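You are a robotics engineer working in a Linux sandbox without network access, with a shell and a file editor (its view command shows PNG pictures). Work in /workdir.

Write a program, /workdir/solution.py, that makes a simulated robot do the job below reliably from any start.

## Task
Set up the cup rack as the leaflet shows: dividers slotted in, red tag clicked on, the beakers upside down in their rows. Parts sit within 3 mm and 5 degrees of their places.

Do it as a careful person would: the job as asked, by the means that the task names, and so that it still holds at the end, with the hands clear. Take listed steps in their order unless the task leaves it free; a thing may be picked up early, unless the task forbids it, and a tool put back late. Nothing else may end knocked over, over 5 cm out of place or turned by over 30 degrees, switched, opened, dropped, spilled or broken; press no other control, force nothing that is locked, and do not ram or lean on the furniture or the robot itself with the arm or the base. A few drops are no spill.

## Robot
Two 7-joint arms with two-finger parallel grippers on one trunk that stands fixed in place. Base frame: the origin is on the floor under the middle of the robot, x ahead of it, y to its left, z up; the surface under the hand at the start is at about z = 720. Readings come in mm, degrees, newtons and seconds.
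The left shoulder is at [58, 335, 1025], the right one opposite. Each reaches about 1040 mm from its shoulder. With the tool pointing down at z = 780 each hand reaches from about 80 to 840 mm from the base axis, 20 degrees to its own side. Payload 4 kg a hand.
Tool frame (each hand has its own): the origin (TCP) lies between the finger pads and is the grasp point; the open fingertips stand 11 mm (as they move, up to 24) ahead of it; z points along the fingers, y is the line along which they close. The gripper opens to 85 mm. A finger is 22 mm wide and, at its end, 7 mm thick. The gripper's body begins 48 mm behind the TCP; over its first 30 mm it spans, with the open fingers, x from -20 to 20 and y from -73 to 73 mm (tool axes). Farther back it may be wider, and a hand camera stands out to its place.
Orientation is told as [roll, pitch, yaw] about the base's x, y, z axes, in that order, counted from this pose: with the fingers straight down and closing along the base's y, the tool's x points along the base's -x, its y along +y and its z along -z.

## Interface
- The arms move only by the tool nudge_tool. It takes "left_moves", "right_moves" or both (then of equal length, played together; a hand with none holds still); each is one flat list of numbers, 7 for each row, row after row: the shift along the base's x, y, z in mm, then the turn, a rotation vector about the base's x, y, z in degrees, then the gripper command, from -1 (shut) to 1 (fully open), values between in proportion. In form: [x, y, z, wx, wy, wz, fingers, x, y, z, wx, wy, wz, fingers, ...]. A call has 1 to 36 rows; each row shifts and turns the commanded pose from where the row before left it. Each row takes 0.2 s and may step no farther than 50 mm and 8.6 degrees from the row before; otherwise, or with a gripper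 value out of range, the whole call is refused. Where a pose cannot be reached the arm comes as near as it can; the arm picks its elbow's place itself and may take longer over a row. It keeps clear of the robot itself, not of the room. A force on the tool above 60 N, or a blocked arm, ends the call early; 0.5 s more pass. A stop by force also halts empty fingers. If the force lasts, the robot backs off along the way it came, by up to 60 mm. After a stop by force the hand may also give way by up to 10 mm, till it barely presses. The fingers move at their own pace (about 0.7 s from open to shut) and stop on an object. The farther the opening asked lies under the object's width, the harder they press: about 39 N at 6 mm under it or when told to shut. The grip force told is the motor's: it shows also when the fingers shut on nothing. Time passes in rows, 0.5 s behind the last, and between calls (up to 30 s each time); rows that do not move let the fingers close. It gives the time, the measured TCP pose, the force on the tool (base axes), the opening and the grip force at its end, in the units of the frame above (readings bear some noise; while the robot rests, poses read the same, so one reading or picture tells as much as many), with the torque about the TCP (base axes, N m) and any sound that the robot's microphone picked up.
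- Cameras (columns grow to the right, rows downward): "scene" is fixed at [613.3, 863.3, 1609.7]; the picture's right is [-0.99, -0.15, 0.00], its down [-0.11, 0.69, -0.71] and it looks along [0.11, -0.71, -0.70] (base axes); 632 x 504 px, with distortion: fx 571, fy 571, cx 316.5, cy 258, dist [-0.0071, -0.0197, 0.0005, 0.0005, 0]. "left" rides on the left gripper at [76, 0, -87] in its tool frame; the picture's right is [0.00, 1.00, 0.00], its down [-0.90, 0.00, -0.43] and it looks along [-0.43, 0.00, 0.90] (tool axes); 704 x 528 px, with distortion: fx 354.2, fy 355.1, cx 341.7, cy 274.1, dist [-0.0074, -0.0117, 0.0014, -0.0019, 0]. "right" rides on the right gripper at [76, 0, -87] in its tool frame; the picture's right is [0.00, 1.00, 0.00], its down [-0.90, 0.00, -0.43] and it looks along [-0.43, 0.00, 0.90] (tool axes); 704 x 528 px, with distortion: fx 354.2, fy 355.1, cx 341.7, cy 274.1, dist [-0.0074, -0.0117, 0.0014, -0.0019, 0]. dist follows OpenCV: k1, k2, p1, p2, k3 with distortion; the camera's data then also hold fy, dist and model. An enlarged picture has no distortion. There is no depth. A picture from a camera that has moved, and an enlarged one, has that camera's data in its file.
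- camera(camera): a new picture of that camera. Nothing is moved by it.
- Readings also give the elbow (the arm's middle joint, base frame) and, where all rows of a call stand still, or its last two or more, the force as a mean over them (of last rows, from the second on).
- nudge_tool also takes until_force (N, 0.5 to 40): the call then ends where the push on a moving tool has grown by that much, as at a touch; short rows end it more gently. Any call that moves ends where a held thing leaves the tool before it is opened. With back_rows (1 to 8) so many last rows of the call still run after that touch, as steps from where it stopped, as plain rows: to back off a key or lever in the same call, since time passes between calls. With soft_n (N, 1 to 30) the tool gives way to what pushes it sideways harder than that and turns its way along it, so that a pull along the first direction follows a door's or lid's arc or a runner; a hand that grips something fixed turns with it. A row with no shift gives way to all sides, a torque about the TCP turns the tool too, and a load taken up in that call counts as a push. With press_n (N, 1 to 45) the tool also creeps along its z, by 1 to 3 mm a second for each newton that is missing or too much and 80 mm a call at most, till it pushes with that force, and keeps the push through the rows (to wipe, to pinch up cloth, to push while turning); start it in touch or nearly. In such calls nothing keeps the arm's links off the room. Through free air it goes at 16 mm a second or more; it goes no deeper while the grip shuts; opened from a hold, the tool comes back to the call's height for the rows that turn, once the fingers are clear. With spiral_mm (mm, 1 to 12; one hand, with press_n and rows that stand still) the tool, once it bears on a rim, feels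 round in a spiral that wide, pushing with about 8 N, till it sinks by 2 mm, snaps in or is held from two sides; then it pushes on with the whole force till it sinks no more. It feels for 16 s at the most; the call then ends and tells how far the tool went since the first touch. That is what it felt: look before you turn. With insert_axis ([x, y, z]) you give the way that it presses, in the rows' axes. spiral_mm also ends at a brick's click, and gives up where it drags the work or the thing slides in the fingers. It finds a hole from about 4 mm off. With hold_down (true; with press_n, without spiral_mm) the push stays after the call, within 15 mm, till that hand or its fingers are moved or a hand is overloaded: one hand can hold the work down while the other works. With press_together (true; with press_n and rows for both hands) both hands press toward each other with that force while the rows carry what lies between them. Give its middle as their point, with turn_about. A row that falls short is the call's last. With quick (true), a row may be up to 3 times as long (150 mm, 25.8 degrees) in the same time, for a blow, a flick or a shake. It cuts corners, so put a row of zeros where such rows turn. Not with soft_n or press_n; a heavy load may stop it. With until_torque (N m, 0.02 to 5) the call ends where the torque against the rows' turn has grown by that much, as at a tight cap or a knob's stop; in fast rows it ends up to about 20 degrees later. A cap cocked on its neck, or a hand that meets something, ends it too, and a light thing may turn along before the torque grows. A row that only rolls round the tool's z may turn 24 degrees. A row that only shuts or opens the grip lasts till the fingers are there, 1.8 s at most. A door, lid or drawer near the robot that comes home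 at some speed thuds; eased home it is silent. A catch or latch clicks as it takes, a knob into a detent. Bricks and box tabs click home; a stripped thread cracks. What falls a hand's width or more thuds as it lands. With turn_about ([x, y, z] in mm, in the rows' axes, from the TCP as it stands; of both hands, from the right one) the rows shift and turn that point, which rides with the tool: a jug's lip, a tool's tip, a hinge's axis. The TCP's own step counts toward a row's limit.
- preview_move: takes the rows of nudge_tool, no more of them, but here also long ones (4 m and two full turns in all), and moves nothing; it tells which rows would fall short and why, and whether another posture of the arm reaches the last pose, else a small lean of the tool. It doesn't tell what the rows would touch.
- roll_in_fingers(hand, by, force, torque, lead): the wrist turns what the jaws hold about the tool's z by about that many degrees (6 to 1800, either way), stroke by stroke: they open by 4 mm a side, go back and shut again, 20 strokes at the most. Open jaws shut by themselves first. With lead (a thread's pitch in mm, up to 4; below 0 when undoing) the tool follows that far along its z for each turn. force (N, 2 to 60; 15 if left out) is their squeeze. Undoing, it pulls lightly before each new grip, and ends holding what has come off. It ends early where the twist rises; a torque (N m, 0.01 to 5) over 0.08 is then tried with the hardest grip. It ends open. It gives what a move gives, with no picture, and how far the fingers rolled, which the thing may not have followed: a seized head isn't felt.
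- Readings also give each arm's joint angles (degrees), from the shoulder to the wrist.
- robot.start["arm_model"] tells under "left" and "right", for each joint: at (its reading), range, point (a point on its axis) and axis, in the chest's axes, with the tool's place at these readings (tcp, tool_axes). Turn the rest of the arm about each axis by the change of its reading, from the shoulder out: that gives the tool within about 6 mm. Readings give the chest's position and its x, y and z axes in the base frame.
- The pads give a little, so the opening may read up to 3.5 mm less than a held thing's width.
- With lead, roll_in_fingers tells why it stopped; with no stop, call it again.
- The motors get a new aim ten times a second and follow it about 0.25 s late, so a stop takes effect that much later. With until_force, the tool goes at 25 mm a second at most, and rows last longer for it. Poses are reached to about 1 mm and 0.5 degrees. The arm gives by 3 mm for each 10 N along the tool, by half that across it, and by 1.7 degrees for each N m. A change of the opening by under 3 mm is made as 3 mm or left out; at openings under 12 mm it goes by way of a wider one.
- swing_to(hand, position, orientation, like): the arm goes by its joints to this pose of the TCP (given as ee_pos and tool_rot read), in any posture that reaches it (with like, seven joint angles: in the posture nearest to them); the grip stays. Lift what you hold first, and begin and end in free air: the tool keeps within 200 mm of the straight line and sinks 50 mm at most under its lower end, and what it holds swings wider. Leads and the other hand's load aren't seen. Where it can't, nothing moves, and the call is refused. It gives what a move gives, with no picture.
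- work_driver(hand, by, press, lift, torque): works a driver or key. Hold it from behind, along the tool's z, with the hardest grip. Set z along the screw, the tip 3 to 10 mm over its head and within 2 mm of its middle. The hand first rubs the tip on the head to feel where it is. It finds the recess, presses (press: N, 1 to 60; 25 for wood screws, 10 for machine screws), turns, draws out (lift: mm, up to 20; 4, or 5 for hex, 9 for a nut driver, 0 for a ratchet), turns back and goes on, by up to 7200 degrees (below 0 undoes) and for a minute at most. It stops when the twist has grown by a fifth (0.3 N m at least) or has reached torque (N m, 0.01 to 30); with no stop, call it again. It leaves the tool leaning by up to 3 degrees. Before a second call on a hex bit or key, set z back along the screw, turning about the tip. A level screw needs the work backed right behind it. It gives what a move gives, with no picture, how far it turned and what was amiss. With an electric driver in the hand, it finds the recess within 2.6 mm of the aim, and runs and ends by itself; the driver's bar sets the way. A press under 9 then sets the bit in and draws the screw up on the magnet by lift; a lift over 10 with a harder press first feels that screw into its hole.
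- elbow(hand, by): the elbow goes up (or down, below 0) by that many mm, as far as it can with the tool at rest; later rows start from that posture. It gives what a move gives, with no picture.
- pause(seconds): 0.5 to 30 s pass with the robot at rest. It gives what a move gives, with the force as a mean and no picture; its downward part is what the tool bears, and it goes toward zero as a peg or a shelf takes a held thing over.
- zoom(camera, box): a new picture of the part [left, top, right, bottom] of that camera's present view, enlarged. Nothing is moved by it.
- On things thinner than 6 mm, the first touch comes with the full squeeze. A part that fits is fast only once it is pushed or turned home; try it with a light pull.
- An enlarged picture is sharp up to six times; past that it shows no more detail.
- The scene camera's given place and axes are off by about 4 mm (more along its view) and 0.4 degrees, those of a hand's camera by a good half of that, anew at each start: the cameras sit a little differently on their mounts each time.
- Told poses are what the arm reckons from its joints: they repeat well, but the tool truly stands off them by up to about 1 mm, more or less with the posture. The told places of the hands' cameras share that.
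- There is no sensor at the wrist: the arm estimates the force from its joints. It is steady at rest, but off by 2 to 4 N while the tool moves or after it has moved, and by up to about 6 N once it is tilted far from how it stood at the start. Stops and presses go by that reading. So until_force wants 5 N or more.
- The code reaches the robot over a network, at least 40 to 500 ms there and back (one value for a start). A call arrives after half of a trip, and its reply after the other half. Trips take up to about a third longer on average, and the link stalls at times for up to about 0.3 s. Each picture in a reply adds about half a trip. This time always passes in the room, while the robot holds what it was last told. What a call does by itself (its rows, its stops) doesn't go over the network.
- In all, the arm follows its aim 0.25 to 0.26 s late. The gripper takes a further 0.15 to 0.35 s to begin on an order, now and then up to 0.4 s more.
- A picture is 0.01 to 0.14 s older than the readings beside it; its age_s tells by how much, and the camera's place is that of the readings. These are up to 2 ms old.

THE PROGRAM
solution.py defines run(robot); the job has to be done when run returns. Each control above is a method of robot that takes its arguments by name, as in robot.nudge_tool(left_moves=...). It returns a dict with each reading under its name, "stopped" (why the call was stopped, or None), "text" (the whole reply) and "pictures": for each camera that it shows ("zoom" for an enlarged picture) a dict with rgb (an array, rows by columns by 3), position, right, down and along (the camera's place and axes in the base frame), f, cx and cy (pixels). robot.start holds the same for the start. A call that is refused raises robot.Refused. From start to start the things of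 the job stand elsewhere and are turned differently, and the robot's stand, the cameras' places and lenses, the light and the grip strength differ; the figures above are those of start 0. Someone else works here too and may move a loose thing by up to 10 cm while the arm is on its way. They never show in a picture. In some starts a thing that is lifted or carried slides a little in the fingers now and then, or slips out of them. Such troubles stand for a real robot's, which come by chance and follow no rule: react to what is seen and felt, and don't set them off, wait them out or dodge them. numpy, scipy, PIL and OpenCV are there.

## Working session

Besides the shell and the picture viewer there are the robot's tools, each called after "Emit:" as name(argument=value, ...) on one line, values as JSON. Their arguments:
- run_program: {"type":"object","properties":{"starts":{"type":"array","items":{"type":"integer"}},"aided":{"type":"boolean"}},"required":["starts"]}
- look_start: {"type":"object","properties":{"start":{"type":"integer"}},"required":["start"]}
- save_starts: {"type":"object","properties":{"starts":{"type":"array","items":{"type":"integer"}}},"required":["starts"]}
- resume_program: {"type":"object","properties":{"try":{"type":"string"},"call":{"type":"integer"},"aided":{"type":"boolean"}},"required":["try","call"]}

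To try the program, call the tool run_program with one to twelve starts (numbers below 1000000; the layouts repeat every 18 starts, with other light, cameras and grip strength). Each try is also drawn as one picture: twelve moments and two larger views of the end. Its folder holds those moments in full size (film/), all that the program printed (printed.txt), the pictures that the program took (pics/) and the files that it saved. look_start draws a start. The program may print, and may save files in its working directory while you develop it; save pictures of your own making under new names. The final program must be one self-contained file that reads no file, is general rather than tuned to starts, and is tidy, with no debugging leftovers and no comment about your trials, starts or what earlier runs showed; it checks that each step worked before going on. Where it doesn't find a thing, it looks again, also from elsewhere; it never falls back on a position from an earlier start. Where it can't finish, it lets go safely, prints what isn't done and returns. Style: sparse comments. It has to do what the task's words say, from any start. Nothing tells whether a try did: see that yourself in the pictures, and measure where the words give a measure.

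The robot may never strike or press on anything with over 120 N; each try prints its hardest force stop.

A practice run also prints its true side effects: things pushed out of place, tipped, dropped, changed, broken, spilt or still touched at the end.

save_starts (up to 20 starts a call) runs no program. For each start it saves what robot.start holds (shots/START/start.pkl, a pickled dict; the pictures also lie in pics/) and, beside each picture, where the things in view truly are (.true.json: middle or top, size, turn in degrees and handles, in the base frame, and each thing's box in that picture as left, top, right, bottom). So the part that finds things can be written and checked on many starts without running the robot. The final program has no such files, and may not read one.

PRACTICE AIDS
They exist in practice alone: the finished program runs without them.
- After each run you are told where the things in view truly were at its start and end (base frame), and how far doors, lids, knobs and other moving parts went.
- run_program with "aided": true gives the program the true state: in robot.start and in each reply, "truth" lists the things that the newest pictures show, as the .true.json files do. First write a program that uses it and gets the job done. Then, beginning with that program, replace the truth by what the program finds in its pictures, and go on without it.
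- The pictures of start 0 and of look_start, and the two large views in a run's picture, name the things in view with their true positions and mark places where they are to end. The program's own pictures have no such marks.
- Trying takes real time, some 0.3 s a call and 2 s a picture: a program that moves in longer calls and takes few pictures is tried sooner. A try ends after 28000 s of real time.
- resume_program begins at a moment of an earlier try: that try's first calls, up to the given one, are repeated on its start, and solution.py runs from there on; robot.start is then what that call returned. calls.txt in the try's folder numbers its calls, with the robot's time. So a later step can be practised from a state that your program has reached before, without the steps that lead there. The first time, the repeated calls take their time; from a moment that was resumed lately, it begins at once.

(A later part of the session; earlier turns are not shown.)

```bash
cd /workdir && wc -l dev/src/* && cat dev/src/a_geom.py dev/src/b_model.py
```

```text
   132 dev/src/a_geom.py
   263 dev/src/b_model.py
   186 dev/src/c_view.py
   342 dev/src/d_find.py
   212 dev/src/e_plan.py
   151 dev/src/f_body.py
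   180 dev/src/g_survey.py
   254 dev/src/h_grasp.py
   432 dev/src/i_job.py
  2152 total
"""Sets up the cup rack as its leaflet shows: dividers, red tag, then the beakers row by row.

Poses are 4x4 matrices in the base frame; lengths are in mm and angles in degrees.
"""
import functools
import itertools
from dataclasses import dataclass, replace

import cv2
import numpy as np
from scipy import ndimage
from scipy.spatial import ConvexHull
from scipy.spatial.transform import Rotation

TABLE = 720.0
SIDES = ("left", "right")
X, Y, Z = np.eye(3)
np.set_printoptions(suppress=True, precision=1, linewidth=250)  #DBG
def log(*a): print(*a, flush=True, file=open('log.txt', 'a'))  #DBG
def keep(body, view): view.n = body.calls; return view  #DBG
def sounds(reply): return " ".join(l for l in reply["text"].splitlines() if "sound" in l.lower() or "heard" in l.lower())  #DBG
def show(p): return f"{p[:3, 3].round(2).tolist()} ypr {Rotation.from_matrix(p[:3, :3]).as_euler('ZYX', degrees=True).round(2).tolist()}"  #DBG


# ---------------------------------------------------------------- geometry

def frame(place=(0, 0, 0), turn=(0, 0, 0)):
    pose = np.eye(4)
    pose[:3, :3] = cv2.Rodrigues(np.radians(np.asarray(turn, float)))[0]
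    pose[:3, 3] = place
    return pose


def apply(pose, points):
    return np.asarray(points, float) @ pose[:3, :3].T + pose[:3, 3]


def local(pose, points):
    return (np.asarray(points, float) - pose[:3, 3]) @ pose[:3, :3]


def inverse(pose):
    return np.linalg.inv(pose)


def raised(pose, height):
    return frame(height * Z) @ pose


def placed_at(pose, place):
    return frame(np.asarray(place) - pose[:3, 3]) @ pose


def pivoted(pose, point, turn):
    return frame(point, turn) @ frame(-np.asarray(point)) @ pose


def unit(v):
    return v / np.maximum(np.linalg.norm(v, axis=-1, keepdims=True), 1e-9)


def heading(v):
    return np.degrees(np.arctan2(v[1], v[0]))


def step_between(a, b):
    """Shift and rotation vector, in the base axes, that lead from pose a to pose b."""
    turn = Rotation.from_matrix(b[..., :3, :3] @ np.swapaxes(a[..., :3, :3], -1, -2))
    return b[..., :3, 3] - a[..., :3, 3], turn.as_rotvec(degrees=True)


def apart(a, b):
    return tuple(np.linalg.norm(v) for v in step_between(a, b))


def grid(*ranges):
    return np.stack(np.meshgrid(*ranges, indexing="ij"), -1).reshape(-1, len(ranges))


@dataclass(eq=False)
class Solid:
    """A box, or with a taper the cone inside it."""
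    pose: np.ndarray
    half: np.ndarray
    taper: float = 0.0

    def distance(self, points):
        p = local(self.pose, points)
        if self.taper:
            radius = self.half[0] - self.taper * np.clip(p[..., 2] + self.half[2], 0, 2 * self.half[2])
            d = np.stack([np.hypot(p[..., 0], p[..., 1]) - radius, abs(p[..., 2]) - self.half[2]], -1)
        else:
            d = abs(p) - self.half
        return np.linalg.norm(np.maximum(d, 0), axis=-1) + np.minimum(d.max(-1), 0)

    def entry(self, eye, rays, margin=0.0):
        """How far along each ray it begins, a cone counted as a cylinder; infinite where it is missed."""
        start, half, way = local(self.pose, eye), self.half + margin, rays @ self.pose[:3, :3] + 1e-9
        a, b = (-half - start) / way, (half - start) / way
        enter, leave = np.minimum(a, b).max(-1), np.maximum(a, b).min(-1)
        if self.taper:
            speed = (way[..., :2] ** 2).sum(-1)
            nearest = -(way[..., :2] @ start[:2]) / speed
            chord = np.sqrt(np.maximum(nearest ** 2 + (half[0] ** 2 - start[:2] @ start[:2]) / speed, 0))
            enter, leave = np.maximum(enter, nearest - chord), np.minimum(leave, nearest + chord)
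        return np.where((enter < leave) & (leave > 0), enter, np.inf)

    def skin(self, spacing):
        p = grid(*[np.linspace(-h, h, int(np.ceil(2 * h / spacing)) + 1) for h in self.half])
        p = p[(abs(p) > self.half - 1e-6).any(1)]
        if self.taper:
            radius = self.half[0] - self.taper * (p[:, 2:] + self.half[2])
            p[:, :2] *= np.minimum(1, radius / np.maximum(np.hypot(p[:, :1], p[:, 1:2]), 1e-6))
        return apply(self.pose, p)


def block(pose, xs, ys, zs):
    ends = np.array([xs, ys, zs], float)
    return Solid(pose @ frame(ends.mean(1)), abs(ends[:, 1] - ends[:, 0]) / 2)


def clearance(points, solids):
    return np.min([s.distance(points) for s in solids], axis=0)


def depths(eye, rays, solids, margin=0.0):
    return functools.reduce(np.minimum, (s.entry(eye, rays, margin) for s in solids), np.full(len(rays), np.inf))


def hidden(eye, points, solids, margin=0.0):
    return depths(eye, points - eye, solids, margin) < 0.995


# ---------------------------------------------------------------- the things

# The rack's frame lies under its middle: x along the rows, y from the tag's side to the back.
RACK_HALF, RACK_WALL, RACK_FLOOR, RACK_RIM = np.array([142.5, 108.0]), 6.0, 8.0, 54.0
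MESH = (RACK_HALF - RACK_WALL) / [12, 9]
PITCH = 69.0
TONGUE = np.array([100.0, -117.0])
LEDGE, LEDGE_TOP, TONGUE_TOP = np.array([100.0, -116.5]), 34.0, 49.0
TRAY_HALF, TRAY_FLOOR, TRAY_RIM = np.array([147.5, 112.5]), 6.0, 17.0
RING = (15.5, 18.7)
ROWS = ("brown", "green", "white")
DIVIDERS = ("long", "short")
# A part's frame lies in its middle, with z up as it sits in the rack.
HALF = {"long": (135.5, 1.5, 21), "short": (101, 1.5, 21), "tag": (15, 6, 15), **dict.fromkeys(ROWS, (28, 28, 37))}
TAPER = 0.085
FLIP = np.diag([1.0, -1.0, -1.0, 1.0])
NOTCHES = {"long": grid((-PITCH, 0, PITCH), [0], [12]), "short": grid((-PITCH / 2, PITCH / 2), [0], [-12])}


def ring(count):
    angle = np.linspace(0, 2 * np.pi, count, endpoint=False)
    return np.c_[np.cos(angle), np.sin(angle), 0 * angle]


@functools.cache
def corners(kind):
    half = np.array(HALF[kind], float)
    if kind in ROWS:
        return np.vstack([ring(24) * (half[0] - TAPER * (z + half[2])) + z * Z for z in (-half[2], half[2] - 1)])
    signs = grid((-1, 1), (-1, 1), (-1, 1))
    if kind in DIVIDERS:
        return np.vstack([signs * (half - 3 * axis) for axis in (X, Z)])
    rounding = np.where(signs[:, 2:] > 0, 0.9, 0.4)
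    return np.vstack([signs * (half - rounding * (1 - axis)) for axis in (X, Y, Z)])


@functools.cache
def surface(kind, count):
    """Points spread evenly over a part, and their normals."""
    hull = ConvexHull(corners(kind))
    a, b, c = hull.points[hull.simplices].transpose(1, 0, 2)
    areas = np.cumsum(np.linalg.norm(np.cross(b - a, c - a), axis=1))
    k = np.searchsorted(areas, (np.arange(count) + 0.5) / count * areas[-1])
    u, v = np.sort(np.arange(count)[:, None] * [0.7549, 0.5698] % 1).T[..., None]
    return u * a[k] + (v - u) * b[k] + (1 - v) * c[k], hull.equations[k, :3]


@dataclass(eq=False)
class Part:
    """A stray is a part that doesn't stand or lie as it did at first."""
    kind: str
    pose: np.ndarray
    stray: bool = False

    @property
    def half(self):
        return np.array(HALF[self.kind], float)

    @property
    def place(self):
        return self.pose[:3, 3]

    def solid(self, pose=None):
        return Solid(self.pose if pose is None else pose, self.half, TAPER if self.kind in ROWS else 0.0)

    def freedom(self, play):
        """Shifts along and turns about its axes that move its ends by about `play`."""
        return np.r_[np.full(3, play), np.degrees(play / np.sqrt((self.half ** 2).sum() - self.half ** 2))]

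    def outskirts(self, pose=None):
        return apply(self.pose if pose is None else pose, corners(self.kind))


@dataclass(eq=False)
class Seat:
    """Where a part belongs, in the rack's frame."""
    name: str
    kind: str
    pose: np.ndarray
    filled: bool = False


def seats():
    level = RACK_FLOOR + 21
    for name, row in (("back", 0.5), ("front", -0.5)):
        yield Seat(f"{name} long divider", "long", frame((0, row * PITCH, level)))
    for name, column in (("right", 1), ("middle", 0), ("left", -1)):
        yield Seat(f"{name} short divider", "short", frame((column * PITCH, 0, level), 90 * Z))
    yield Seat("red tag", "tag", frame((*TONGUE, LEDGE_TOP + 15)))
    for row, colour in enumerate(ROWS):
        for column in range(4):
            place = ((column - 1.5) * PITCH, (1 - row) * PITCH, RACK_FLOOR + 37)
            yield Seat(f"{colour} beaker {column + 1}", colour, frame(place))


def rim_solids(pose, half, wall, height):
    (a, b), (c, d) = half, half - wall
    spans = [((-a, a), (k * d, k * b)) for k in (-1, 1)] + [((k * c, k * a), (-b, b)) for k in (-1, 1)]
    return [block(pose, xs, ys, (0, height)) for xs, ys in spans]


def rack_solids(pose):
    return rim_solids(pose, RACK_HALF, RACK_WALL, RACK_RIM) + [
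        block(pose, *(LEDGE[:, None] + [[-18, 18], [-8.5, 8.5]]), (LEDGE_TOP - 4, LEDGE_TOP)),
        block(pose, *(TONGUE[:, None] + [[-11, 11], [-2, 2]]), (LEDGE_TOP, TONGUE_TOP)),
        block(pose, (-RACK_HALF[0], RACK_HALF[0]), (-RACK_HALF[1], RACK_HALF[1]), (0, RACK_FLOOR))]


def tray_solids(pose):
    return rim_solids(pose, TRAY_HALF, 4.0, TRAY_RIM) + [Solid(raised(pose, 3), np.r_[TRAY_HALF, 3])]


def clip_solids(divider):
    return [block(divider, (x - 8, x + 8), (-5.5, 5.5), (-21, -7)) for x in (-65, 65)]


# ---------------------------------------------------------------- the robot's shape and kinematics

CAMERA = np.array([76.0, 0.0, -87.0])
CAMERA_LEAN = 25.5
WRIST = 309.5
FULL_OPENING = 85.0
TOOL_DOWN = np.diag([-1.0, 1.0, -1.0])


def tool_pose(place, towards, tilt):
    """The tool with its camera on the side `towards` and its fingers leaning that way by `tilt`."""
    return frame(place, towards * Z) @ frame(turn=-tilt * Y) @ frame(turn=180 * X)


def fingertip(opening):
    return float(np.interp(opening, [25, 40, 55, 70, 85], [24.5, 23, 20.5, 16.5, 11]))


def jaw_solids(pose, opening):
    w, tip = opening / 2, fingertip(opening)
    solids = [block(pose, (-20, 20), (-40, 40), (-92, -48))]
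    for k in (-1, 1):
        solids += [block(pose, (-11, 11), (k * w, k * (w + 7)), (tip - 38, tip)),
                   block(pose, (-11, 11), (k * (w + 7), k * (w + 13)), (tip - 40, tip - 6)),
                   block(pose, (-15, 15), (k * w, k * (w + 32)), (tip - 60, tip - 42)),
                   block(pose, (-19, 19), (k * w / 2, k * (64 + w / 4)), (-92, tip - 60))]
    return solids


def hand_solids(pose, opening):
    return jaw_solids(pose, opening) + [
        block(pose, (-38, 38), (-38, 38), (-200, -92)), block(pose, (-55, -28), (-18, 18), (-123, -82)),
        block(pose, (64, 102), (-20, 20), (-118, -82)), block(pose, (38, 83), (-50, 50), (-178, -130))]


HAND_BEADS = np.array([[0, 0, 0, 26], [0, 40, -55, 36], [0, -40, -55, 36], [0, 0, -120, 52], [82, 0, -100, 27],
                       [58, 25, -155, 33], [58, -25, -155, 33], [0, 0, -185, 42], [0, 0, -245, 44]], float)
UPPER_ARM, FOREARM = np.array([0.35, 0.6, 0.8, 1.0]), np.array([0.25, 0.5, 0.75, 1.0])
BEAD_RADII = np.r_[np.full(4, 50.0), np.full(4, 47.0), HAND_BEADS[:, 3]]
TRUNK = [block(np.eye(4), (-80, 30), (-50, 50), (0, 1700)), block(np.eye(4), (-80, 80), (-90, 90), (1400, 1600)),
         block(np.eye(4), (-100, 180), (-470, 470), (0, 745))]


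class Arm:
    """One arm's kinematics, for many postures at once, and its latest readings."""

    def __init__(self, side, start):
        model, chest = start["arm_model"][side], np.array(start["chest position"], float)
        self.side = side
        self.zero, self.limits = np.array(model["at"], float), np.array(model["range"], float)
        self.pivots, self.axes = np.array(model["point"]) + chest, unit(np.array(model["axis"], float))
        self.tool = frame(np.array(model["tcp"]) + chest)
        self.tool[:3, :3] = Rotation.from_matrix(np.array(model["tool_axes"]).T).as_matrix()
        self.shoulder = self.pivots[1]
        self.lens, self.camera_error, self.camera_errors = None, np.zeros(3), []
        self.hanging = 0.0
        self.read(start)
        self.aim, self.opening = self.pose, self.width

    def read(self, reply):
        if f"{self.side}_ee_pos" in reply:
            self.pose = frame(reply[f"{self.side}_ee_pos"])
            self.pose[:3, :3] = Rotation.from_euler("xyz", reply[f"{self.side}_tool_rot"], degrees=True).as_matrix() @ TOOL_DOWN
            self.joints = np.array(reply[f"{self.side}_joint angles"], float)
            self.width = reply[f"{self.side}_gripper_width"]
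            self.force = np.array(reply[f"{self.side}_ft_force"], float)

    def chain(self, joints):
        """Tool poses, joint points and joint axes for rows of joint angles."""
        angle = np.radians(joints - self.zero)[..., None, None]
        turn, shift = np.tile(np.eye(3), (len(joints), 1, 1)), np.zeros((len(joints), 3))
        points, axes = [], []
        for i, (pivot, axis) in enumerate(zip(self.pivots, self.axes)):
            points.append(turn @ pivot + shift)
            axes.append(turn @ axis)
            cross = np.cross(np.eye(3), axis)
            turn = turn @ (np.eye(3) + np.sin(angle[:, i]) * cross + (1 - np.cos(angle[:, i])) * cross @ cross)
            shift = points[-1] - turn @ pivot
        pose = np.tile(np.eye(4), (len(joints), 1, 1))
        pose[:, :3, :3], pose[:, :3, 3] = turn @ self.tool[:3, :3], turn @ self.tool[:3, 3] + shift
        return pose, np.stack(points, 1), np.stack(axes, 1)

    def solve(self, joints, goals, rounds):
        """Least joint motion towards the goals, as the arm itself moves; gives the joints and what is left."""
        for _ in range(rounds):
            pose, points, axes = self.chain(joints)
            shift, turn = step_between(pose, goals)
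            miss = np.c_[shift, 300 * np.radians(turn)]
            jacobian = np.concatenate([np.cross(axes, pose[:, None, :3, 3] - points), 300 * axes], 2)
            normal = jacobian.transpose(0, 2, 1) @ jacobian + 100 * np.eye(6)
            move = np.degrees(jacobian @ np.linalg.solve(normal, miss[..., None]))[..., 0]
            joints = joints + move / np.maximum(1, abs(move).max(1, keepdims=True) / 20)
        return joints, np.linalg.norm(miss, axis=1)

    def trace(self, joints, paths):
        """Joint angles along straight runs between the poses of each path, and whether it stays in reach."""
        track, reached = [joints], np.ones(len(joints), bool)
        for k in range(paths.shape[1] - 1):
            shift, turn = step_between(paths[:, k], paths[:, k + 1])
            count = int(max(np.linalg.norm(shift, axis=1).max() / 35, np.linalg.norm(turn, axis=1).max() / 10)) + 1
            for t in np.arange(1, count + 1) / count:
                goals = paths[:, k].copy()
                goals[:, :3, 3] += t * shift
                goals[:, :3, :3] = Rotation.from_rotvec(t * turn, degrees=True).as_matrix() @ goals[:, :3, :3]
                joints, miss = self.solve(joints, goals, 3)
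                reached &= miss < 3
                track.append(joints)
        return np.stack(track, 1), reached

    def postures(self, goals):
        """Several postures for each goal: (goals, postures, joints) and which of them reach it."""
        seeds = np.array([[0, 40, swivel, 70, roll, bend, 0] for swivel in (-60, -25, 0, 25, 60)
                          for roll, bend in ((0, 45), (90, 45), (-90, 45), (0, -30))], float)
        joints, goals = np.tile(seeds, (len(goals), 1)), np.repeat(goals, len(seeds), 0)
        _, points, _ = self.chain(joints)
        wanted = goals[:, :3, 3] - WRIST * goals[:, :3, 2] - self.shoulder
        joints[:, 0] = (heading(wanted.T) - heading((points[:, 5] - self.shoulder).T)) * self.axes[0, 2]
        joints, miss = self.solve(joints, goals, 25)
        return ((joints + 180) % 360 - 180).reshape(-1, len(seeds), 7), miss.reshape(-1, len(seeds)) < 1

    def slack(self, joints):
        """Degrees to the nearest end of a joint's range."""
        return np.minimum(joints - self.limits[:, 0], self.limits[:, 1] - joints).min(-1)

    def beads(self, joints):
        """Middles of the balls that stand for the arm, for rows of joint angles."""
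        pose, points, _ = self.chain(np.atleast_2d(joints))
        shoulder, elbow, wrist = (points[:, None, i] for i in (1, 3, 5))
        hand = HAND_BEADS[:, :3] @ pose[:, :3, :3].transpose(0, 2, 1) + pose[:, None, :3, 3]
        return np.concatenate([shoulder + (elbow - shoulder) * UPPER_ARM[:, None],
                               elbow + (wrist - elbow) * FOREARM[:, None], hand], 1)

    @property
    def now(self):
        return self.beads(self.joints)

    def solids(self):
        links = [Solid(frame(p), np.full(3, 0.9 * r)) for p, r in zip(self.now[0], BEAD_RADII)]
        return hand_solids(self.pose, self.width) + links[:8] + links[-2:]


def bead_gaps(a, b):
    """Gaps between each ball of one track and the nearest ball of another."""
    d = np.linalg.norm(a[:, :, None] - b.reshape(-1, 3), axis=-1) - np.tile(BEAD_RADII, len(b))
    return d.min(-1) - BEAD_RADII
```

```bash
cd /workdir && cat dev/src/c_view.py
```

```text
# ---------------------------------------------------------------- pictures

class View:
    """A picture with its camera."""

    def __init__(self, picture, shift=0.0, screens=()):
        self.rgb = np.asarray(picture["rgb"], np.float32)[..., :3]
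        self.eye = np.asarray(picture["position"], float) + shift
        u, _, v = np.linalg.svd(np.array([picture[k] for k in ("right", "down", "along")], float).T)
        self.axes = u @ v
        self.focal = np.array([picture["f"], picture.get("fy", picture["f"])], float)
        self.middle = np.array([picture["cx"], picture["cy"]], float)
        self.dist = np.array(picture.get("dist", np.zeros(5)), float)
        self.size = np.array(self.rgb.shape[1::-1])
        self.screens = list(screens)
        self.layers = {}

    def shift(self, by):
        self.eye, self.axes = apply(by, self.eye), by[:3, :3] @ self.axes

    def project(self, points):
        c = (np.asarray(points, float) - self.eye) @ self.axes
        x, y = np.moveaxis(np.clip(c[..., :2] / np.maximum(c[..., 2:], 1.0), -1.6, 1.6), -1, 0)
        k1, k2, p1, p2 = self.dist[:4]
        r = x * x + y * y
        g = 1 + k1 * r + k2 * r * r
        bent = [x * g + 2 * p1 * x * y + p2 * (r + 2 * x * x), y * g + p1 * (r + 2 * y * y) + 2 * p2 * x * y]
        return np.stack(bent, -1) * self.focal + self.middle

    def rays(self, pixels):
        xy = ((np.asarray(pixels, float) - self.middle) / self.focal).reshape(-1, 1, 2)
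        xy = cv2.undistortPoints(xy, np.eye(3), self.dist).reshape(-1, 2)
        return np.c_[xy, np.ones(len(xy))] @ self.axes.T

    def on_level(self, pixels, z):
        rays = self.rays(pixels)
        return self.eye + rays * (z - self.eye[2]) / np.minimum(rays[:, 2:], -0.05)

    def scale(self, points):
        """Pixels per mm at these points."""
        return self.focal[0] / np.maximum((np.asarray(points) - self.eye) @ self.axes[:, 2], 1.0)

    def shows(self, points, screens=(), margin=1.0):
        uv = self.project(points)
        inside = ((uv > 3) & (uv < self.size - 4)).all(-1)
        return inside & ~hidden(self.eye, points, self.screens + list(screens), margin)

    def layer(self, name):
        if name not in self.layers:
            r, g, b = np.moveaxis(cv2.GaussianBlur(self.rgb, (0, 0), 0.7), -1, 0)
            self.layers[name] = LAYERS[name](r, g, b).astype(np.float32)
        return self.layers[name]

    def read(self, name, pixels):
        uv = np.moveaxis(np.asarray(pixels), -1, 0)
        return ndimage.map_coordinates(self.layer(name), uv[::-1], order=1, mode="nearest")

    def flat(self, name, pose, half, step):
        """The layer as it lies in the pose's xy plane: index 0 runs along its x, index 1 along its y."""
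        xs, ys = (np.arange(-h, h + step / 2, step) for h in half)
        points = apply(pose, grid(xs, ys, [0.0])).reshape(len(xs), len(ys), 3)
        uv = self.project(points).astype(np.float32)
        return cv2.remap(self.layer(name), uv[..., 0], uv[..., 1], cv2.INTER_LINEAR), points


def whiteness(r, g, b):
    """1 where it is lighter than the table, 0 where dark or coloured, and a half where it may be either."""
    least, most = np.minimum(np.minimum(r, g), b), np.maximum(np.maximum(r, g), b)
    plain = least > 0.68 * most
    table = np.median(g[plain & (g > 85)])
    return plain * (0.5 * (g > 0.6 * table) + 0.5 * (g > 1.2 * table))


LAYERS = {
    "light": lambda r, g, b: (r + g + b) / 3,
    "r": lambda r, g, b: r,
    "b": lambda r, g, b: b,
    "log": lambda r, g, b: 60 * np.log((r + g + b) / 3 + 12),
    "blue": lambda r, g, b: b - r,
    "red": lambda r, g, b: 200 * (r - g) / (r + g + 30),
    "green": lambda r, g, b: 200 * (g - r) / (r + g + 30),
    "brown ring": lambda r, g, b: g,
    "green ring": lambda r, g, b: r,
    "white ring": lambda r, g, b: 255 * (r - b) / (r + 10),
    "is blue": lambda r, g, b: (b - r > 0.22 * (b + r) + 8) & (b > 1.15 * g),
    "is red": lambda r, g, b: (r - g > 0.13 * (r + g) + 12) & (g - b < 0.21 * (r - b)),
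    "is green": lambda r, g, b: (g > 1.2 * r + 5) & (g > 1.15 * b + 5),
    "is brown": lambda r, g, b: (r > 1.3 * g + 3) & (g - b > 0.15 * (r - b)),
    "is white": whiteness,
}
# For each kind of part, the layer that tells its colour and the one that falls off at its outline.
COLOUR = {**dict.fromkeys(DIVIDERS, "is blue"), "tag": "is red", **{colour: f"is {colour}" for colour in ROWS}}
OUTLINE = {**dict.fromkeys(DIVIDERS, "blue"), "tag": "red", "brown": "red", "green": "green", "white": "log"}


@dataclass
class Edges:
    """Points of a model with the direction of the edge there and the side where the layer falls off."""
    points: np.ndarray
    along: np.ndarray
    out: np.ndarray
    layer: str
    contrast: float
    weight: float = 1.0

    def only(self, mask):
        return Edges(self.points[mask], self.along[mask], self.out[mask], self.layer, self.contrast, self.weight)


def edge_lines(lines, spacing, layer, contrast, weight=1.0):
    rows = []
    for a, b, out in lines:
        a, b = np.array(a, float), np.array(b, float)
        n = int(np.clip(round(np.linalg.norm(b - a) / spacing), 1, 72))
        rows += [(a + (b - a) * (i + 0.5) / n, unit(b - a), out) for i in range(n)]
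    return Edges(*np.array(rows, float).reshape(-1, 3, 3).transpose(1, 0, 2), layer, contrast, weight)


def snap(view, edges, pose, reach):
    """Image normals of the edges, how far along them the picture's edges lie, and which were found."""
    points = apply(pose, edges.points)
    uv = view.project(points)
    tangent = unit(view.project(points + 0.1 * edges.along @ pose[:3, :3].T) - uv)
    normal = tangent[:, ::-1] * [1, -1]
    normal *= np.sign(((view.project(points + 0.1 * edges.out @ pose[:3, :3].T) - uv) * normal).sum(1))[:, None]
    limit = np.maximum(reach * view.scale(points), 2.0)
    ticks = np.arange(-np.ceil(limit.max()) - 1, np.ceil(limit.max()) + 1.1, 0.5)
    line = uv[:, None] + ticks[:, None] * normal[:, None]
    profile = np.mean([view.read(edges.layer, line + k * tangent[:, None]) for k in (-1.5, 0, 1.5)], axis=0)
    fall = -ndimage.gaussian_filter1d(profile, 1.6, axis=1, order=1, mode="nearest") * 2
    near = np.abs(ticks) / limit[:, None]
    best = np.argmax(np.where(near <= 1, fall * (1 - 0.4 * near ** 2), -np.inf), axis=1)
    best = np.clip(best, 1, len(ticks) - 2)
    before, peak, after = (fall[np.arange(len(best)), best + k] for k in (-1, 0, 1))
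    offset = ticks[best] + 0.5 * np.clip((after - before) / (2 * (2 * peak - before - after) + 1e-6), -1, 1)
    return normal, offset, (peak > edges.contrast) & (peak >= np.maximum(before, after) * 0.97)


def fit(sight, pose, freedom, reaches, level=False, slack=0.0):
    """Moves a model onto the edges in one or more views.

    sight(pose) lists (view, edges); freedom is the expected error along and about the pose's own axes,
    or with `level` the base's; each view may be off by about `slack` on its own.
    Gives the new pose and the share of the edge points that bear it out.
    """
    axes, start, share = inverse(placed_at(pose, (0, 0, 0))) if level else np.eye(4), pose, 0.0
    for reach in reaches:
        rows, misses, spreads, weights, total, seen = [], [], [], [], 0, sight(pose)
        for view, edges in seen:
            if not len(edges.points):
                continue
            own = np.eye(len(seen))[[v for v, _ in seen].index(view)]
            normal, offset, found = snap(view, edges, pose, reach)
            points = apply(pose, edges.points)
            uv, scale = view.project(points), view.scale(points)
            moved = [view.project(apply(pose @ axes @ frame(*np.split(0.01 * e, 2)) @ axes.T, edges.points)) for e in np.eye(6)]
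            slopes = np.stack([((m - uv) * normal).sum(1) * 100 for m in moved], 1)
            rows.append(np.c_[slopes, np.kron(own, normal * scale[:, None])][found])
            misses.append(offset[found])
            spreads.append(np.maximum(0.3 * reach * scale, 0.7)[found])
            weights.append(np.full(found.sum(), edges.weight))
            total += len(points)
        if not sum(map(len, misses)):
            return pose, 0.0
        rows, misses, spreads, weights = map(np.concatenate, (rows, misses, spreads, weights))
        prior = np.maximum(np.r_[freedom, np.full(2 * len(seen), slack)], 1e-3) ** -2
        drift = np.concatenate([*step_between(np.eye(4), axes.T @ inverse(start) @ pose @ axes), np.zeros(2 * len(seen))])
        move = 0 * drift
        for widen in (3, 2, 1, 1, 1):
            w = weights / spreads ** 2 / (1 + ((misses - rows @ move) / (widen * spreads)) ** 2) ** 2
            move = np.linalg.solve(rows.T * w @ rows + np.diag(prior), rows.T * w @ misses - prior * drift)
        pose = pose @ axes @ frame(move[:3], move[3:6]) @ axes.T
        share = (abs(misses - rows @ move) < 2 * spreads).sum() / total
    return pose, share


def fit_from_afar(fit_from, pose, spread, enough):
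    """The fit from a pose or, if too few edges bear that out, the best one from many starts around it."""
    best = fit_from(pose)
    if best[1] < enough:
        offsets = np.random.default_rng(0).uniform(-1, 1, (40, 6)) * spread
        other = max((fit_from(pose @ frame(e[:3], e[3:])) for e in offsets), key=lambda f: f[1])
        best = other if other[1] > best[1] + 0.08 else best
    return best
```

```bash
cd /workdir && cat dev/src/d_find.py
```

```text
# ---------------------------------------------------------------- finding things

def rectangle(middle, half, z, sign=1):
    (x, y), (a, b) = middle, half
    return ([((x - a, y + k * b, z), (x + a, y + k * b, z), sign * k * Y) for k in (-1, 1)] +
            [((x + k * a, y - b, z), (x + k * a, y + b, z), sign * k * X) for k in (-1, 1)])


def mesh_lines():
    for i, j, k in itertools.product(range(-11, 12), range(-8, 9), (-1, 1)):
        x, y = MESH * [i, j]
        if (i + j) % 2:
            yield (x + 1.5 * k, y, RACK_FLOOR), (x + 1.5 * k, y + MESH[1], RACK_FLOOR), k * X
        else:
            yield (x, y + 1.5 * k, RACK_FLOOR), (x + MESH[0], y + 1.5 * k, RACK_FLOOR), k * Y


RIM_EDGES = edge_lines(rectangle((0, 0), RACK_HALF, RACK_RIM) +
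                       rectangle((0, 0), RACK_HALF - RACK_WALL, RACK_RIM, -1), 4, "log", 1.0)
MESH_EDGES = edge_lines(mesh_lines(), 12, "log", 2.0, 0.3)
TRAY_EDGES = edge_lines(rectangle((0, 0), TRAY_HALF, TRAY_RIM - 1, -1), 6, "log", 3.0)
LEDGE_EDGES = edge_lines(rectangle(LEDGE, (18, 8.5), LEDGE_TOP) + rectangle(TONGUE, (9.5, 2), TONGUE_TOP), 2, "log", 1.0)
# Expected errors along and about the base's axes of a thing that stands on a known level.
STANDING = (4, 4, 0.3, 0, 0, 2)


def camera_error(view, tool, width):
    """How far the hand's camera sits from its told place, in the tool's axes, by the grey sides of the pads."""
    lines = []
    for k in (-1, 1):
        inner, outer = k * (width / 2 + 1.4), k * (width / 2 + 6.7)
        lines += [((11, inner, -22), (11, inner, 4), -k * Y), ((11, outer, -22), (11, outer, -2), k * Y),
                  ((11, inner + k, -26.3), (11, outer - k, -26.3), -Z)]
    edges = edge_lines(lines, 1, "log", 1.5)
    seen, share = fit(lambda _: [(view, edges)], tool, (4, 4, 4, 0, 0, 0), (6, 4, 2, 1, 0.6))
    return -local(tool, seen[:3, 3]) if share > 0.5 else None


def contrast(view, edges, poses):
    """How well the edges stand out at each of the poses."""
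    width = max(1.0, 1.5 / view.scale(poses[0][:3, 3]))
    inner, outer = (np.array([view.project(apply(p, edges.points + k * width * edges.out)) for p in poses]) for k in (-1, 1))
    fall = view.read(edges.layer, inner) - view.read(edges.layer, outer)
    return np.tanh(fall / (8 * edges.contrast)).mean(1)


def fit_rack(view, pose, screens=(), freedom=(5, 5, 3, 0.3, 0.3, 2), reaches=(4, 2.5, 1.5, 1)):
    def sight(at):
        solids = rack_solids(at)[:-1] + list(screens)
        return [(view, e.only(view.shows(apply(at, e.points + 0.6 * Z), solids, 0))) for e in (RIM_EDGES, MESH_EDGES, LEDGE_EDGES)]
    return fit(sight, pose, freedom, reaches)


def find_rack(view):
    """The rack by the mesh of its floor, then by its rim; None where it is not in the view."""
    below = view.on_level([view.middle], TABLE + RACK_FLOOR)[0]
    image, _ = view.flat("log", frame(below), (300, 300), 1.5)
    spectrum = abs(np.fft.fft2((image - image.mean()) * np.outer(*map(np.hanning, image.shape)), (1024, 1024)))
    yaws = np.arange(0, 90, 0.25)

    def strength(angles):
        ring = np.array([np.cos(np.radians(angles)), np.sin(np.radians(angles))]) * 1024 * 1.5 / MESH.mean()
        return np.max([ndimage.map_coordinates(spectrum, ring * k % 1024, order=1) for k in np.arange(0.97, 1.03, 0.004)], 0)

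    yaw = yaws[np.argmax(strength(yaws) * strength(yaws + 90))]
    image, points = view.flat("log", frame(below, yaw * Z), (360, 360), 1.5)
    wave = np.exp(2j * np.pi * np.arange(len(image)) * 1.5 / MESH.mean())
    image = image - ndimage.gaussian_filter(image, 4)
    mesh = np.minimum(*[abs(ndimage.gaussian_filter(image * w, 5)) for w in (wave[:, None], wave[None])])
    tries = []
    for quarter, size in enumerate((RACK_HALF, RACK_HALF[::-1])):
        cover = ndimage.uniform_filter(np.sqrt(mesh), ((size - RACK_WALL) * 2 / 1.5).astype(int), mode="constant")
        middle = points[np.unravel_index(cover.argmax(), cover.shape)] - RACK_FLOOR * Z
        guess = frame(middle, (yaw + 90 * quarter) * Z)
        if guess[:2, 1] @ middle[:2] < 0:
            guess = guess @ frame(turn=180 * Z)
        poses = [guess @ frame(d) for d in grid(np.arange(-30, 31, 2), np.arange(-30, 31, 2), [0])]
        rim = RIM_EDGES.only(view.shows(apply(guess, RIM_EDGES.points)))
        if len(rim.points) > 200:
            tries.append(fit_rack(view, poses[np.argmax(contrast(view, rim, poses))]))
    pose, share = max(tries, key=lambda t: t[1], default=(None, 0))
    return pose if share > 0.6 else None


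def fit_tray(view, pose, screens):
    def sight(at):
        return [(view, TRAY_EDGES.only(view.shows(apply(at, TRAY_EDGES.points), screens)))]
    return fit(sight, pose, STANDING, (8, 5, 3, 2))


def outline(view, kind, pose):
    """The edges that bound a part in this view."""
    points = corners(kind)
    hull = points[ConvexHull(view.project(apply(pose, points))).vertices]
    eye, lines = local(pose, view.eye), []
    for a, b in zip(hull, np.roll(hull, -1, 0)):
        out = unit(np.cross(b - a, a - eye))
        if np.linalg.norm(b - a) > 2.5:
            lines.append((a + 0.6 * unit(b - a), b - 0.6 * unit(b - a), out * np.sign(out @ a)))
    if kind in DIVIDERS:
        return edge_lines(lines, 0.7, OUTLINE[kind], 3.0)
    return edge_lines(lines, 1.0 if kind == "tag" else 2.5, OUTLINE[kind], 1.2 if kind == "white" else 2.5)


def ring_edges(colour):
    out = ring(48)
    return Edges(np.r_[out * RING[0], out * RING[1]] + 37 * Z, np.tile(np.cross(Z, out), (2, 1)), np.r_[-out, out], f"{colour} ring", 1.2)


def sight_of(views, part, screens):
    """The part's edges in each view: its outline, or the ring if it is a beaker; both for a stray beaker."""
    def sight(pose):
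        for view in views:
            foot = part.kind in ROWS and unit(local(pose, view.eye) - 37 * Z)[2] > 0.25
            for edges in ([ring_edges(part.kind)] if foot else []) + ([outline(view, part.kind, pose)] if part.stray or not foot else []):
                yield view, edges.only(view.shows(apply(pose, edges.points), screens))
    return lambda pose: list(sight(pose))


def fit_part(views, part, freedom, reaches, screens=(), level=False, slack=0.0):
    return fit(sight_of(views, part, screens), part.pose, freedom, reaches, level, slack)


def fit_lean(views, beaker, axis):
    """A beaker's pose if it may have swung about the axis, with its foot staying in place."""
    sight, foot = sight_of(views, replace(beaker, stray=True), ()), apply(beaker.pose, 37 * Z)
    fits = [fit(sight, pivoted(beaker.pose, foot, angle * axis), (3, 3, 3, 4, 4, 0), (6, 4, 2, 1.5)) for angle in range(-32, 33, 8)]
    log("  lean", [f"{apart(f[0], beaker.pose)[1]:.0f}:{f[1]:.2f}" for f in fits])  #DBG
    return max(fits, key=lambda f: f[1] - 0.004 * apart(f[0], beaker.pose)[1])


def coloured(view, part):
    """Whether the view has the part's colour wherever it would show the part's upper half."""
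    points = apply(part.pose, 0.8 * surface(part.kind, 200)[0])
    points = points[view.shows(points) & (points[:, 2] > part.place[2])]
    return not len(points) or view.read(COLOUR[part.kind], view.project(points)).mean() > (0.55 if part.kind == "white" else 0.72)


def find_dividers(view, z):
    """Dividers that stand on edge, by their bright top at the level z."""
    below = frame(view.on_level([view.middle], z)[0])
    light, points = view.flat("b", below, (330, 330), 1.0)
    blue = cv2.morphologyEx(view.flat("blue", below, (330, 330), 1.0)[0], cv2.MORPH_TOPHAT, np.ones((41, 41))) > 22
    ridge = cv2.morphologyEx(light, cv2.MORPH_TOPHAT, cv2.getStructuringElement(cv2.MORPH_ELLIPSE, (9, 9)))
    spots = points[blue & (ridge > 0.12 * light) & (ridge > 10)][:, :2]
    angle = np.radians(np.arange(0, 180, 0.5))
    normals, found = np.c_[np.cos(angle), np.sin(angle)], []
    for _ in range(10):
        if len(spots) < 150:
            break
        across = (spots - below[:2, 3]) @ normals.T
        votes = np.array([np.convolve(np.bincount((a + 500).astype(int), minlength=1000), [1, 1, 1], "same") for a in across.T])
        k, offset = np.unravel_index(votes.argmax(), votes.shape)
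        near = abs(across[:, k] + 499.5 - offset)
        line, spots = spots[near < 2.5], spots[near > 5]
        way = np.linalg.svd(line - line.mean(0), full_matrices=False)[2][0]
        along = np.sort((line - line.mean(0)) @ way)
        run = max(np.split(along, np.flatnonzero(np.diff(along) > 15) + 1), key=len)
        for kind in DIVIDERS:
            part = Part(kind, frame((*line.mean(0) + way * (run[0] + run[-1]) / 2, z - 21), heading(way) * Z))
            beyond = apply(part.pose, grid((-part.half[0] - 12, part.half[0] + 12), [0], [21]))
            if abs(np.ptp(run) - 2 * part.half[0] + 3) < 12 and view.shows(beyond).all():
                found.append(part)
    fits = [fit_part([view], p, STANDING, (4, 3), [q.solid() for q in found if q is not p], level=True) for p in found]
    log("  divider shares", [round(f[1], 2) for f in fits])  #DBG
    return [Part(p.kind, pose) for p, (pose, share) in zip(found, fits) if share > 0.6]


def beaker_colour(view, top):
    u, v = np.clip(view.project(top + 12 * ring(24)), 0, view.size - 1).astype(int).T
    r, g, b = np.median(view.rgb[v, u], axis=0)
    if g > 1.12 * r and g > 1.1 * b:
        return "green"
    if r > 1.25 * g and g > b:
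        return "brown"
    return "white" if min(r, g, b) > max(70, 0.68 * max(r, g, b)) else None


def find_beakers(view, z):
    """Beakers that stand upside down, by the bare ring of their foot at the level z."""
    below, found = frame(view.on_level([view.middle], z)[0]), []
    for colour in ROWS:
        image, points = view.flat(f"{colour} ring", below, (260, 260), 1.0)

        def around(radius, angle):
            shift = np.float32([[1, 0, radius * np.cos(angle)], [0, 1, radius * np.sin(angle)]])
            return cv2.warpAffine(image, shift, image.shape[::-1])

        steps = [around(17.1, a) - np.maximum(around(13.5, a), around(20.6, a)) for a in np.radians(np.arange(0, 360, 22.5))]
        score = np.sort(steps, axis=0)[4]
        for top in points[(score == ndimage.maximum_filter(score, 25)) & (score > 2.5)]:
            if beaker_colour(view, top) == colour:
                part = Part(colour, frame(top - 37 * Z))
                part.pose, share = fit_part([view], part, (3, 3, 3, 0, 0, 0), (2, 1.5, 1))
                if share > 0.6:
                    found.append(part)
    return found


class Evidence:
    """What a view says for (1) and against (-1) a part that isn't known yet, on a coarse grid of pixels."""
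    STEP = 3

    def __init__(self, view, kind, world):
        axes = [np.arange(0, n, self.STEP) for n in view.size]
        self.view, self.kind, self.pixels = view, kind, grid(*axes).reshape(*map(len, axes), 2)
        rays = view.rays(self.pixels.reshape(-1, 2))
        known = [p.solid() for p in world.loose + world.seated() if COLOUR[p.kind] == COLOUR[kind]]
        if kind == "white" and world.rack is not None:
            known += rack_solids(world.rack)[:4]
        self.depth = depths(view.eye, rays, world.solids() + view.screens).reshape(self.pixels.shape[:2])
        self.soft = self.say = 2 * view.read(COLOUR[kind], self.pixels) - 1
        explained = np.isfinite(depths(view.eye, rays, known, 2.5)).reshape(self.say.shape)
        self.say[explained] = np.minimum(self.say[explained], 0)

    def blur(self, by, place):
        self.soft = ndimage.gaussian_filter(self.say, by * self.view.scale(place) / self.STEP)

    def votes(self, points):
        cells = np.moveaxis(self.view.project(points) / self.STEP, -1, 0)
        depth = ndimage.map_coordinates(self.depth, cells, order=0)
        return ndimage.map_coordinates(self.soft, cells, order=1) * ((points - self.view.eye) @ self.view.axes[:, 2] < depth + 4)

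    def places(self):
        """Patches of the part's colour, those first that are most like it in size."""
        labels, _ = ndimage.label(self.say > 0.5, np.ones((3, 3)))
        size, found = 4 * HALF[self.kind][0] * HALF[self.kind][2], []
        for label in np.flatnonzero(np.bincount(labels.ravel()) > 3)[1:]:
            points = self.view.on_level(self.pixels[labels == label], TABLE + 15)
            share = np.sum((self.STEP / self.view.scale(points)) ** 2) / size
            if 0.1 < share < 3:
                found.append((abs(np.log(share)), points.mean(0)))
        return [place for _, place in sorted(found, key=lambda f: f[0])]


class Silhouettes:
    """Views of a place, and the pose in which a part best covers the patches of its colour in them."""

    def __init__(self, world, kind, place):
        span = 1.3 * np.linalg.norm(HALF[kind]) + 40
        self.world, self.kind, self.place, self.step = world, kind, place, 1 + span / 90
        self.evidence, self.leads = [], []
        self.low = np.array([*place[:2] - span, TABLE - 20])
        axes = [np.arange(a, b, self.step) for a, b in zip(self.low, [*place[:2] + span, TABLE + (160 if kind in ROWS else 75 + span / 3)])]
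        self.points = grid(*axes)
        near = [s for s in world.solids() if s.distance(place) < 1.5 * span]
        self.sunk = np.maximum(-1.5 - clearance(self.points, near), 0).reshape(*map(len, axes))
        self.votes = -self.sunk.ravel()

    @property
    def views(self):
        return [e.view for e in self.evidence]

    def add(self, view):
        self.evidence.append(Evidence(view, self.kind, self.world))
        self.votes += self.evidence[-1].votes(self.points)

    def score(self, kind, turns, places, count):
        points, normals = (p @ np.swapaxes(turns, -1, -2) for p in surface(kind, count))
        points, cover = points + places[..., None, :], 0.0
        for e in self.evidence:
            facing = np.maximum((unit(e.view.eye - points) * normals).sum(-1), 0)
            cover += 4 * e.votes(points) * facing * (e.view.scale(points) / e.view.scale(self.place)) ** 2
        sunk = ndimage.map_coordinates(self.sunk, np.moveaxis((points - self.low) / self.step, -1, 0), order=1, cval=10)
        solid = (kind not in ROWS) | (surface(kind, count)[1][:, 2] > -0.9)
        return (cover / len(self.evidence) - 0.4 * sunk * solid).mean(-1)

    def best(self, kind):
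        """A part of this kind at the best pose that a random search finds, and its score."""
        rng, part = np.random.default_rng(0), Part(kind, np.eye(4), True)
        order = np.argsort(-self.votes - 0.3 * rng.random(len(self.votes)))
        a, b = rng.choice(self.points[order[:max(50, (self.votes > self.votes.max() - 0.6).sum())]], (2, 3000))
        length = unit(a - b + rng.normal(size=a.shape))
        across = unit(np.cross(length, rng.normal(size=a.shape)))
        turns, places = np.stack([length, across, np.cross(length, across)], -1), (a + b) / 2
        for k, lead in enumerate(self.leads):
            turns[k], places[k] = lead[:3, :3], lead[:3, 3]
        strides = part.freedom(1) * np.r_[(part.half / part.half.min()) ** 0.3, 1, 1, 1]
        for spread, count, detail in ((10, 120, 80), (6, 60, 120), (4, 30, 200), (2.5, 16, 300), (1.5, 8, 500), (0.8, 4, 800)):
            for e in self.evidence:
                e.blur(0.3 * spread, self.place)
            kept = np.argsort(-self.score(kind, turns, places, detail))[:count]
            turns, places = turns[kept], places[kept]
            for _ in range(10):
                noise = rng.normal(0, spread * strides, (count, 12, 6)) * (rng.random((count, 12, 6)) < 0.5)
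                noise[:, 0] = 0
                tried = turns[:, None] @ Rotation.from_rotvec(noise[..., 3:].reshape(-1, 3), degrees=True).as_matrix().reshape(count, 12, 3, 3)
                moved = places[:, None] + noise[..., :3] @ np.swapaxes(turns, -1, -2)
                scores = self.score(kind, tried, moved, detail)
                turns, places = (x[np.arange(count), scores.argmax(1)] for x in (tried, moved))
        k = scores.max(1).argmax()
        part.pose[:3, :3], part.pose[:3, 3] = turns[k], places[k]
        self.leads += [part.pose @ frame(shift * PITCH / 2 * X) for shift in (-1, 0, 1)]
        return part, scores.max()


def notch_sign(view, kind, pose, screens):
    """How clearly the notches show where this pose of a divider has them; below 0 where they are lacking."""
    marks = [0.0]
    for notch in NOTCHES[kind]:
        points = apply(pose, notch + grid(np.arange(-12, 12.1, 0.5), [0], (-4, -2, 0, 2, 4)))
        if view.shows(points, screens).mean() > 0.9:
            profile = view.read("blue", view.project(points)).reshape(-1, 5).mean(1)
            beside = np.median(np.r_[profile[:10], profile[-10:]])
            marks.append(np.clip(1 - profile[12:-12].min() / max(beside, 10), 0, 1) - 0.2)
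    return 4 * sum(marks) * abs(unit(local(pose, view.eye))[1])


def mouth_sign(view, pose, screens):
    """How clearly the seam on the tag's face and the dark of its mouth show where this pose has them."""
    eye = local(pose, view.eye)
    face = apply(pose, grid(np.arange(-11, 11.1, 0.25), [6 * np.sign(eye[1])], np.arange(-1, 7.05, 0.1)))
    profile = view.read("light", view.project(face)).reshape(-1, 81).mean(0)
    seam = abs(ndimage.gaussian_filter1d(profile, 1.5) - ndimage.gaussian_filter1d(profile, 6))[28:53].max()
    slot, lips = (apply(pose, grid(np.arange(-8, 9), np.sign(eye[1]) * np.array(ys), [-15.1])) for ys in ([0.5, 1.5], [3.6, 4.2]))
    visible = unit(eye + 15 * Z)[2] < -0.2 and view.shows(slot, screens, 0).mean() > 0.7
    slot, lips = (np.median(view.read("r", view.project(p))) for p in (slot, lips))
    return np.log(seam + 0.1) * (abs(unit(eye)[1]) > 0.35) + 6 * max(0.0, 0.8 - slot / lips) * visible


def upside_down(views, part, screens):
    """Whether the views clearly show a divider's notches at its other edge."""
    as_is, flipped = (sum(notch_sign(view, part.kind, pose, screens) for view in views) for pose in (part.pose, part.pose @ FLIP))
    log(f"  notches {as_is:.1f} {flipped:.1f}")  #DBG
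    return flipped > max(as_is, 0) + 1.5


def judge(views, part, screens):
    """The part fitted to the views, how well they bear its outline out, and how much speaks for its way round."""
    def fit_from(pose):
        return fit_part(views, replace(part, pose=pose), part.freedom(4), (8, 5, 4, 3), screens, slack=1.5)

    part, shares, sign = replace(part, pose=fit_from_afar(fit_from, part.pose, part.freedom(10), 0.88)[0]), [], 0.0
    for view in views:
        pose, share = fit_part([view], part, (2, 2, 2, *part.freedom(0.5)[3:]), (3, 2), screens)
        shares.append(share)
        if part.kind in ROWS:
            sign += (share - 0.5) * sum(len(edges.points) for _, edges in sight_of([view], part, screens)(pose)) / 20
        else:
            sign += mouth_sign(view, pose, screens) if part.kind == "tag" else notch_sign(view, part.kind, pose, screens)
    return part, np.mean(np.sort(shares)[-2:]), sign
```

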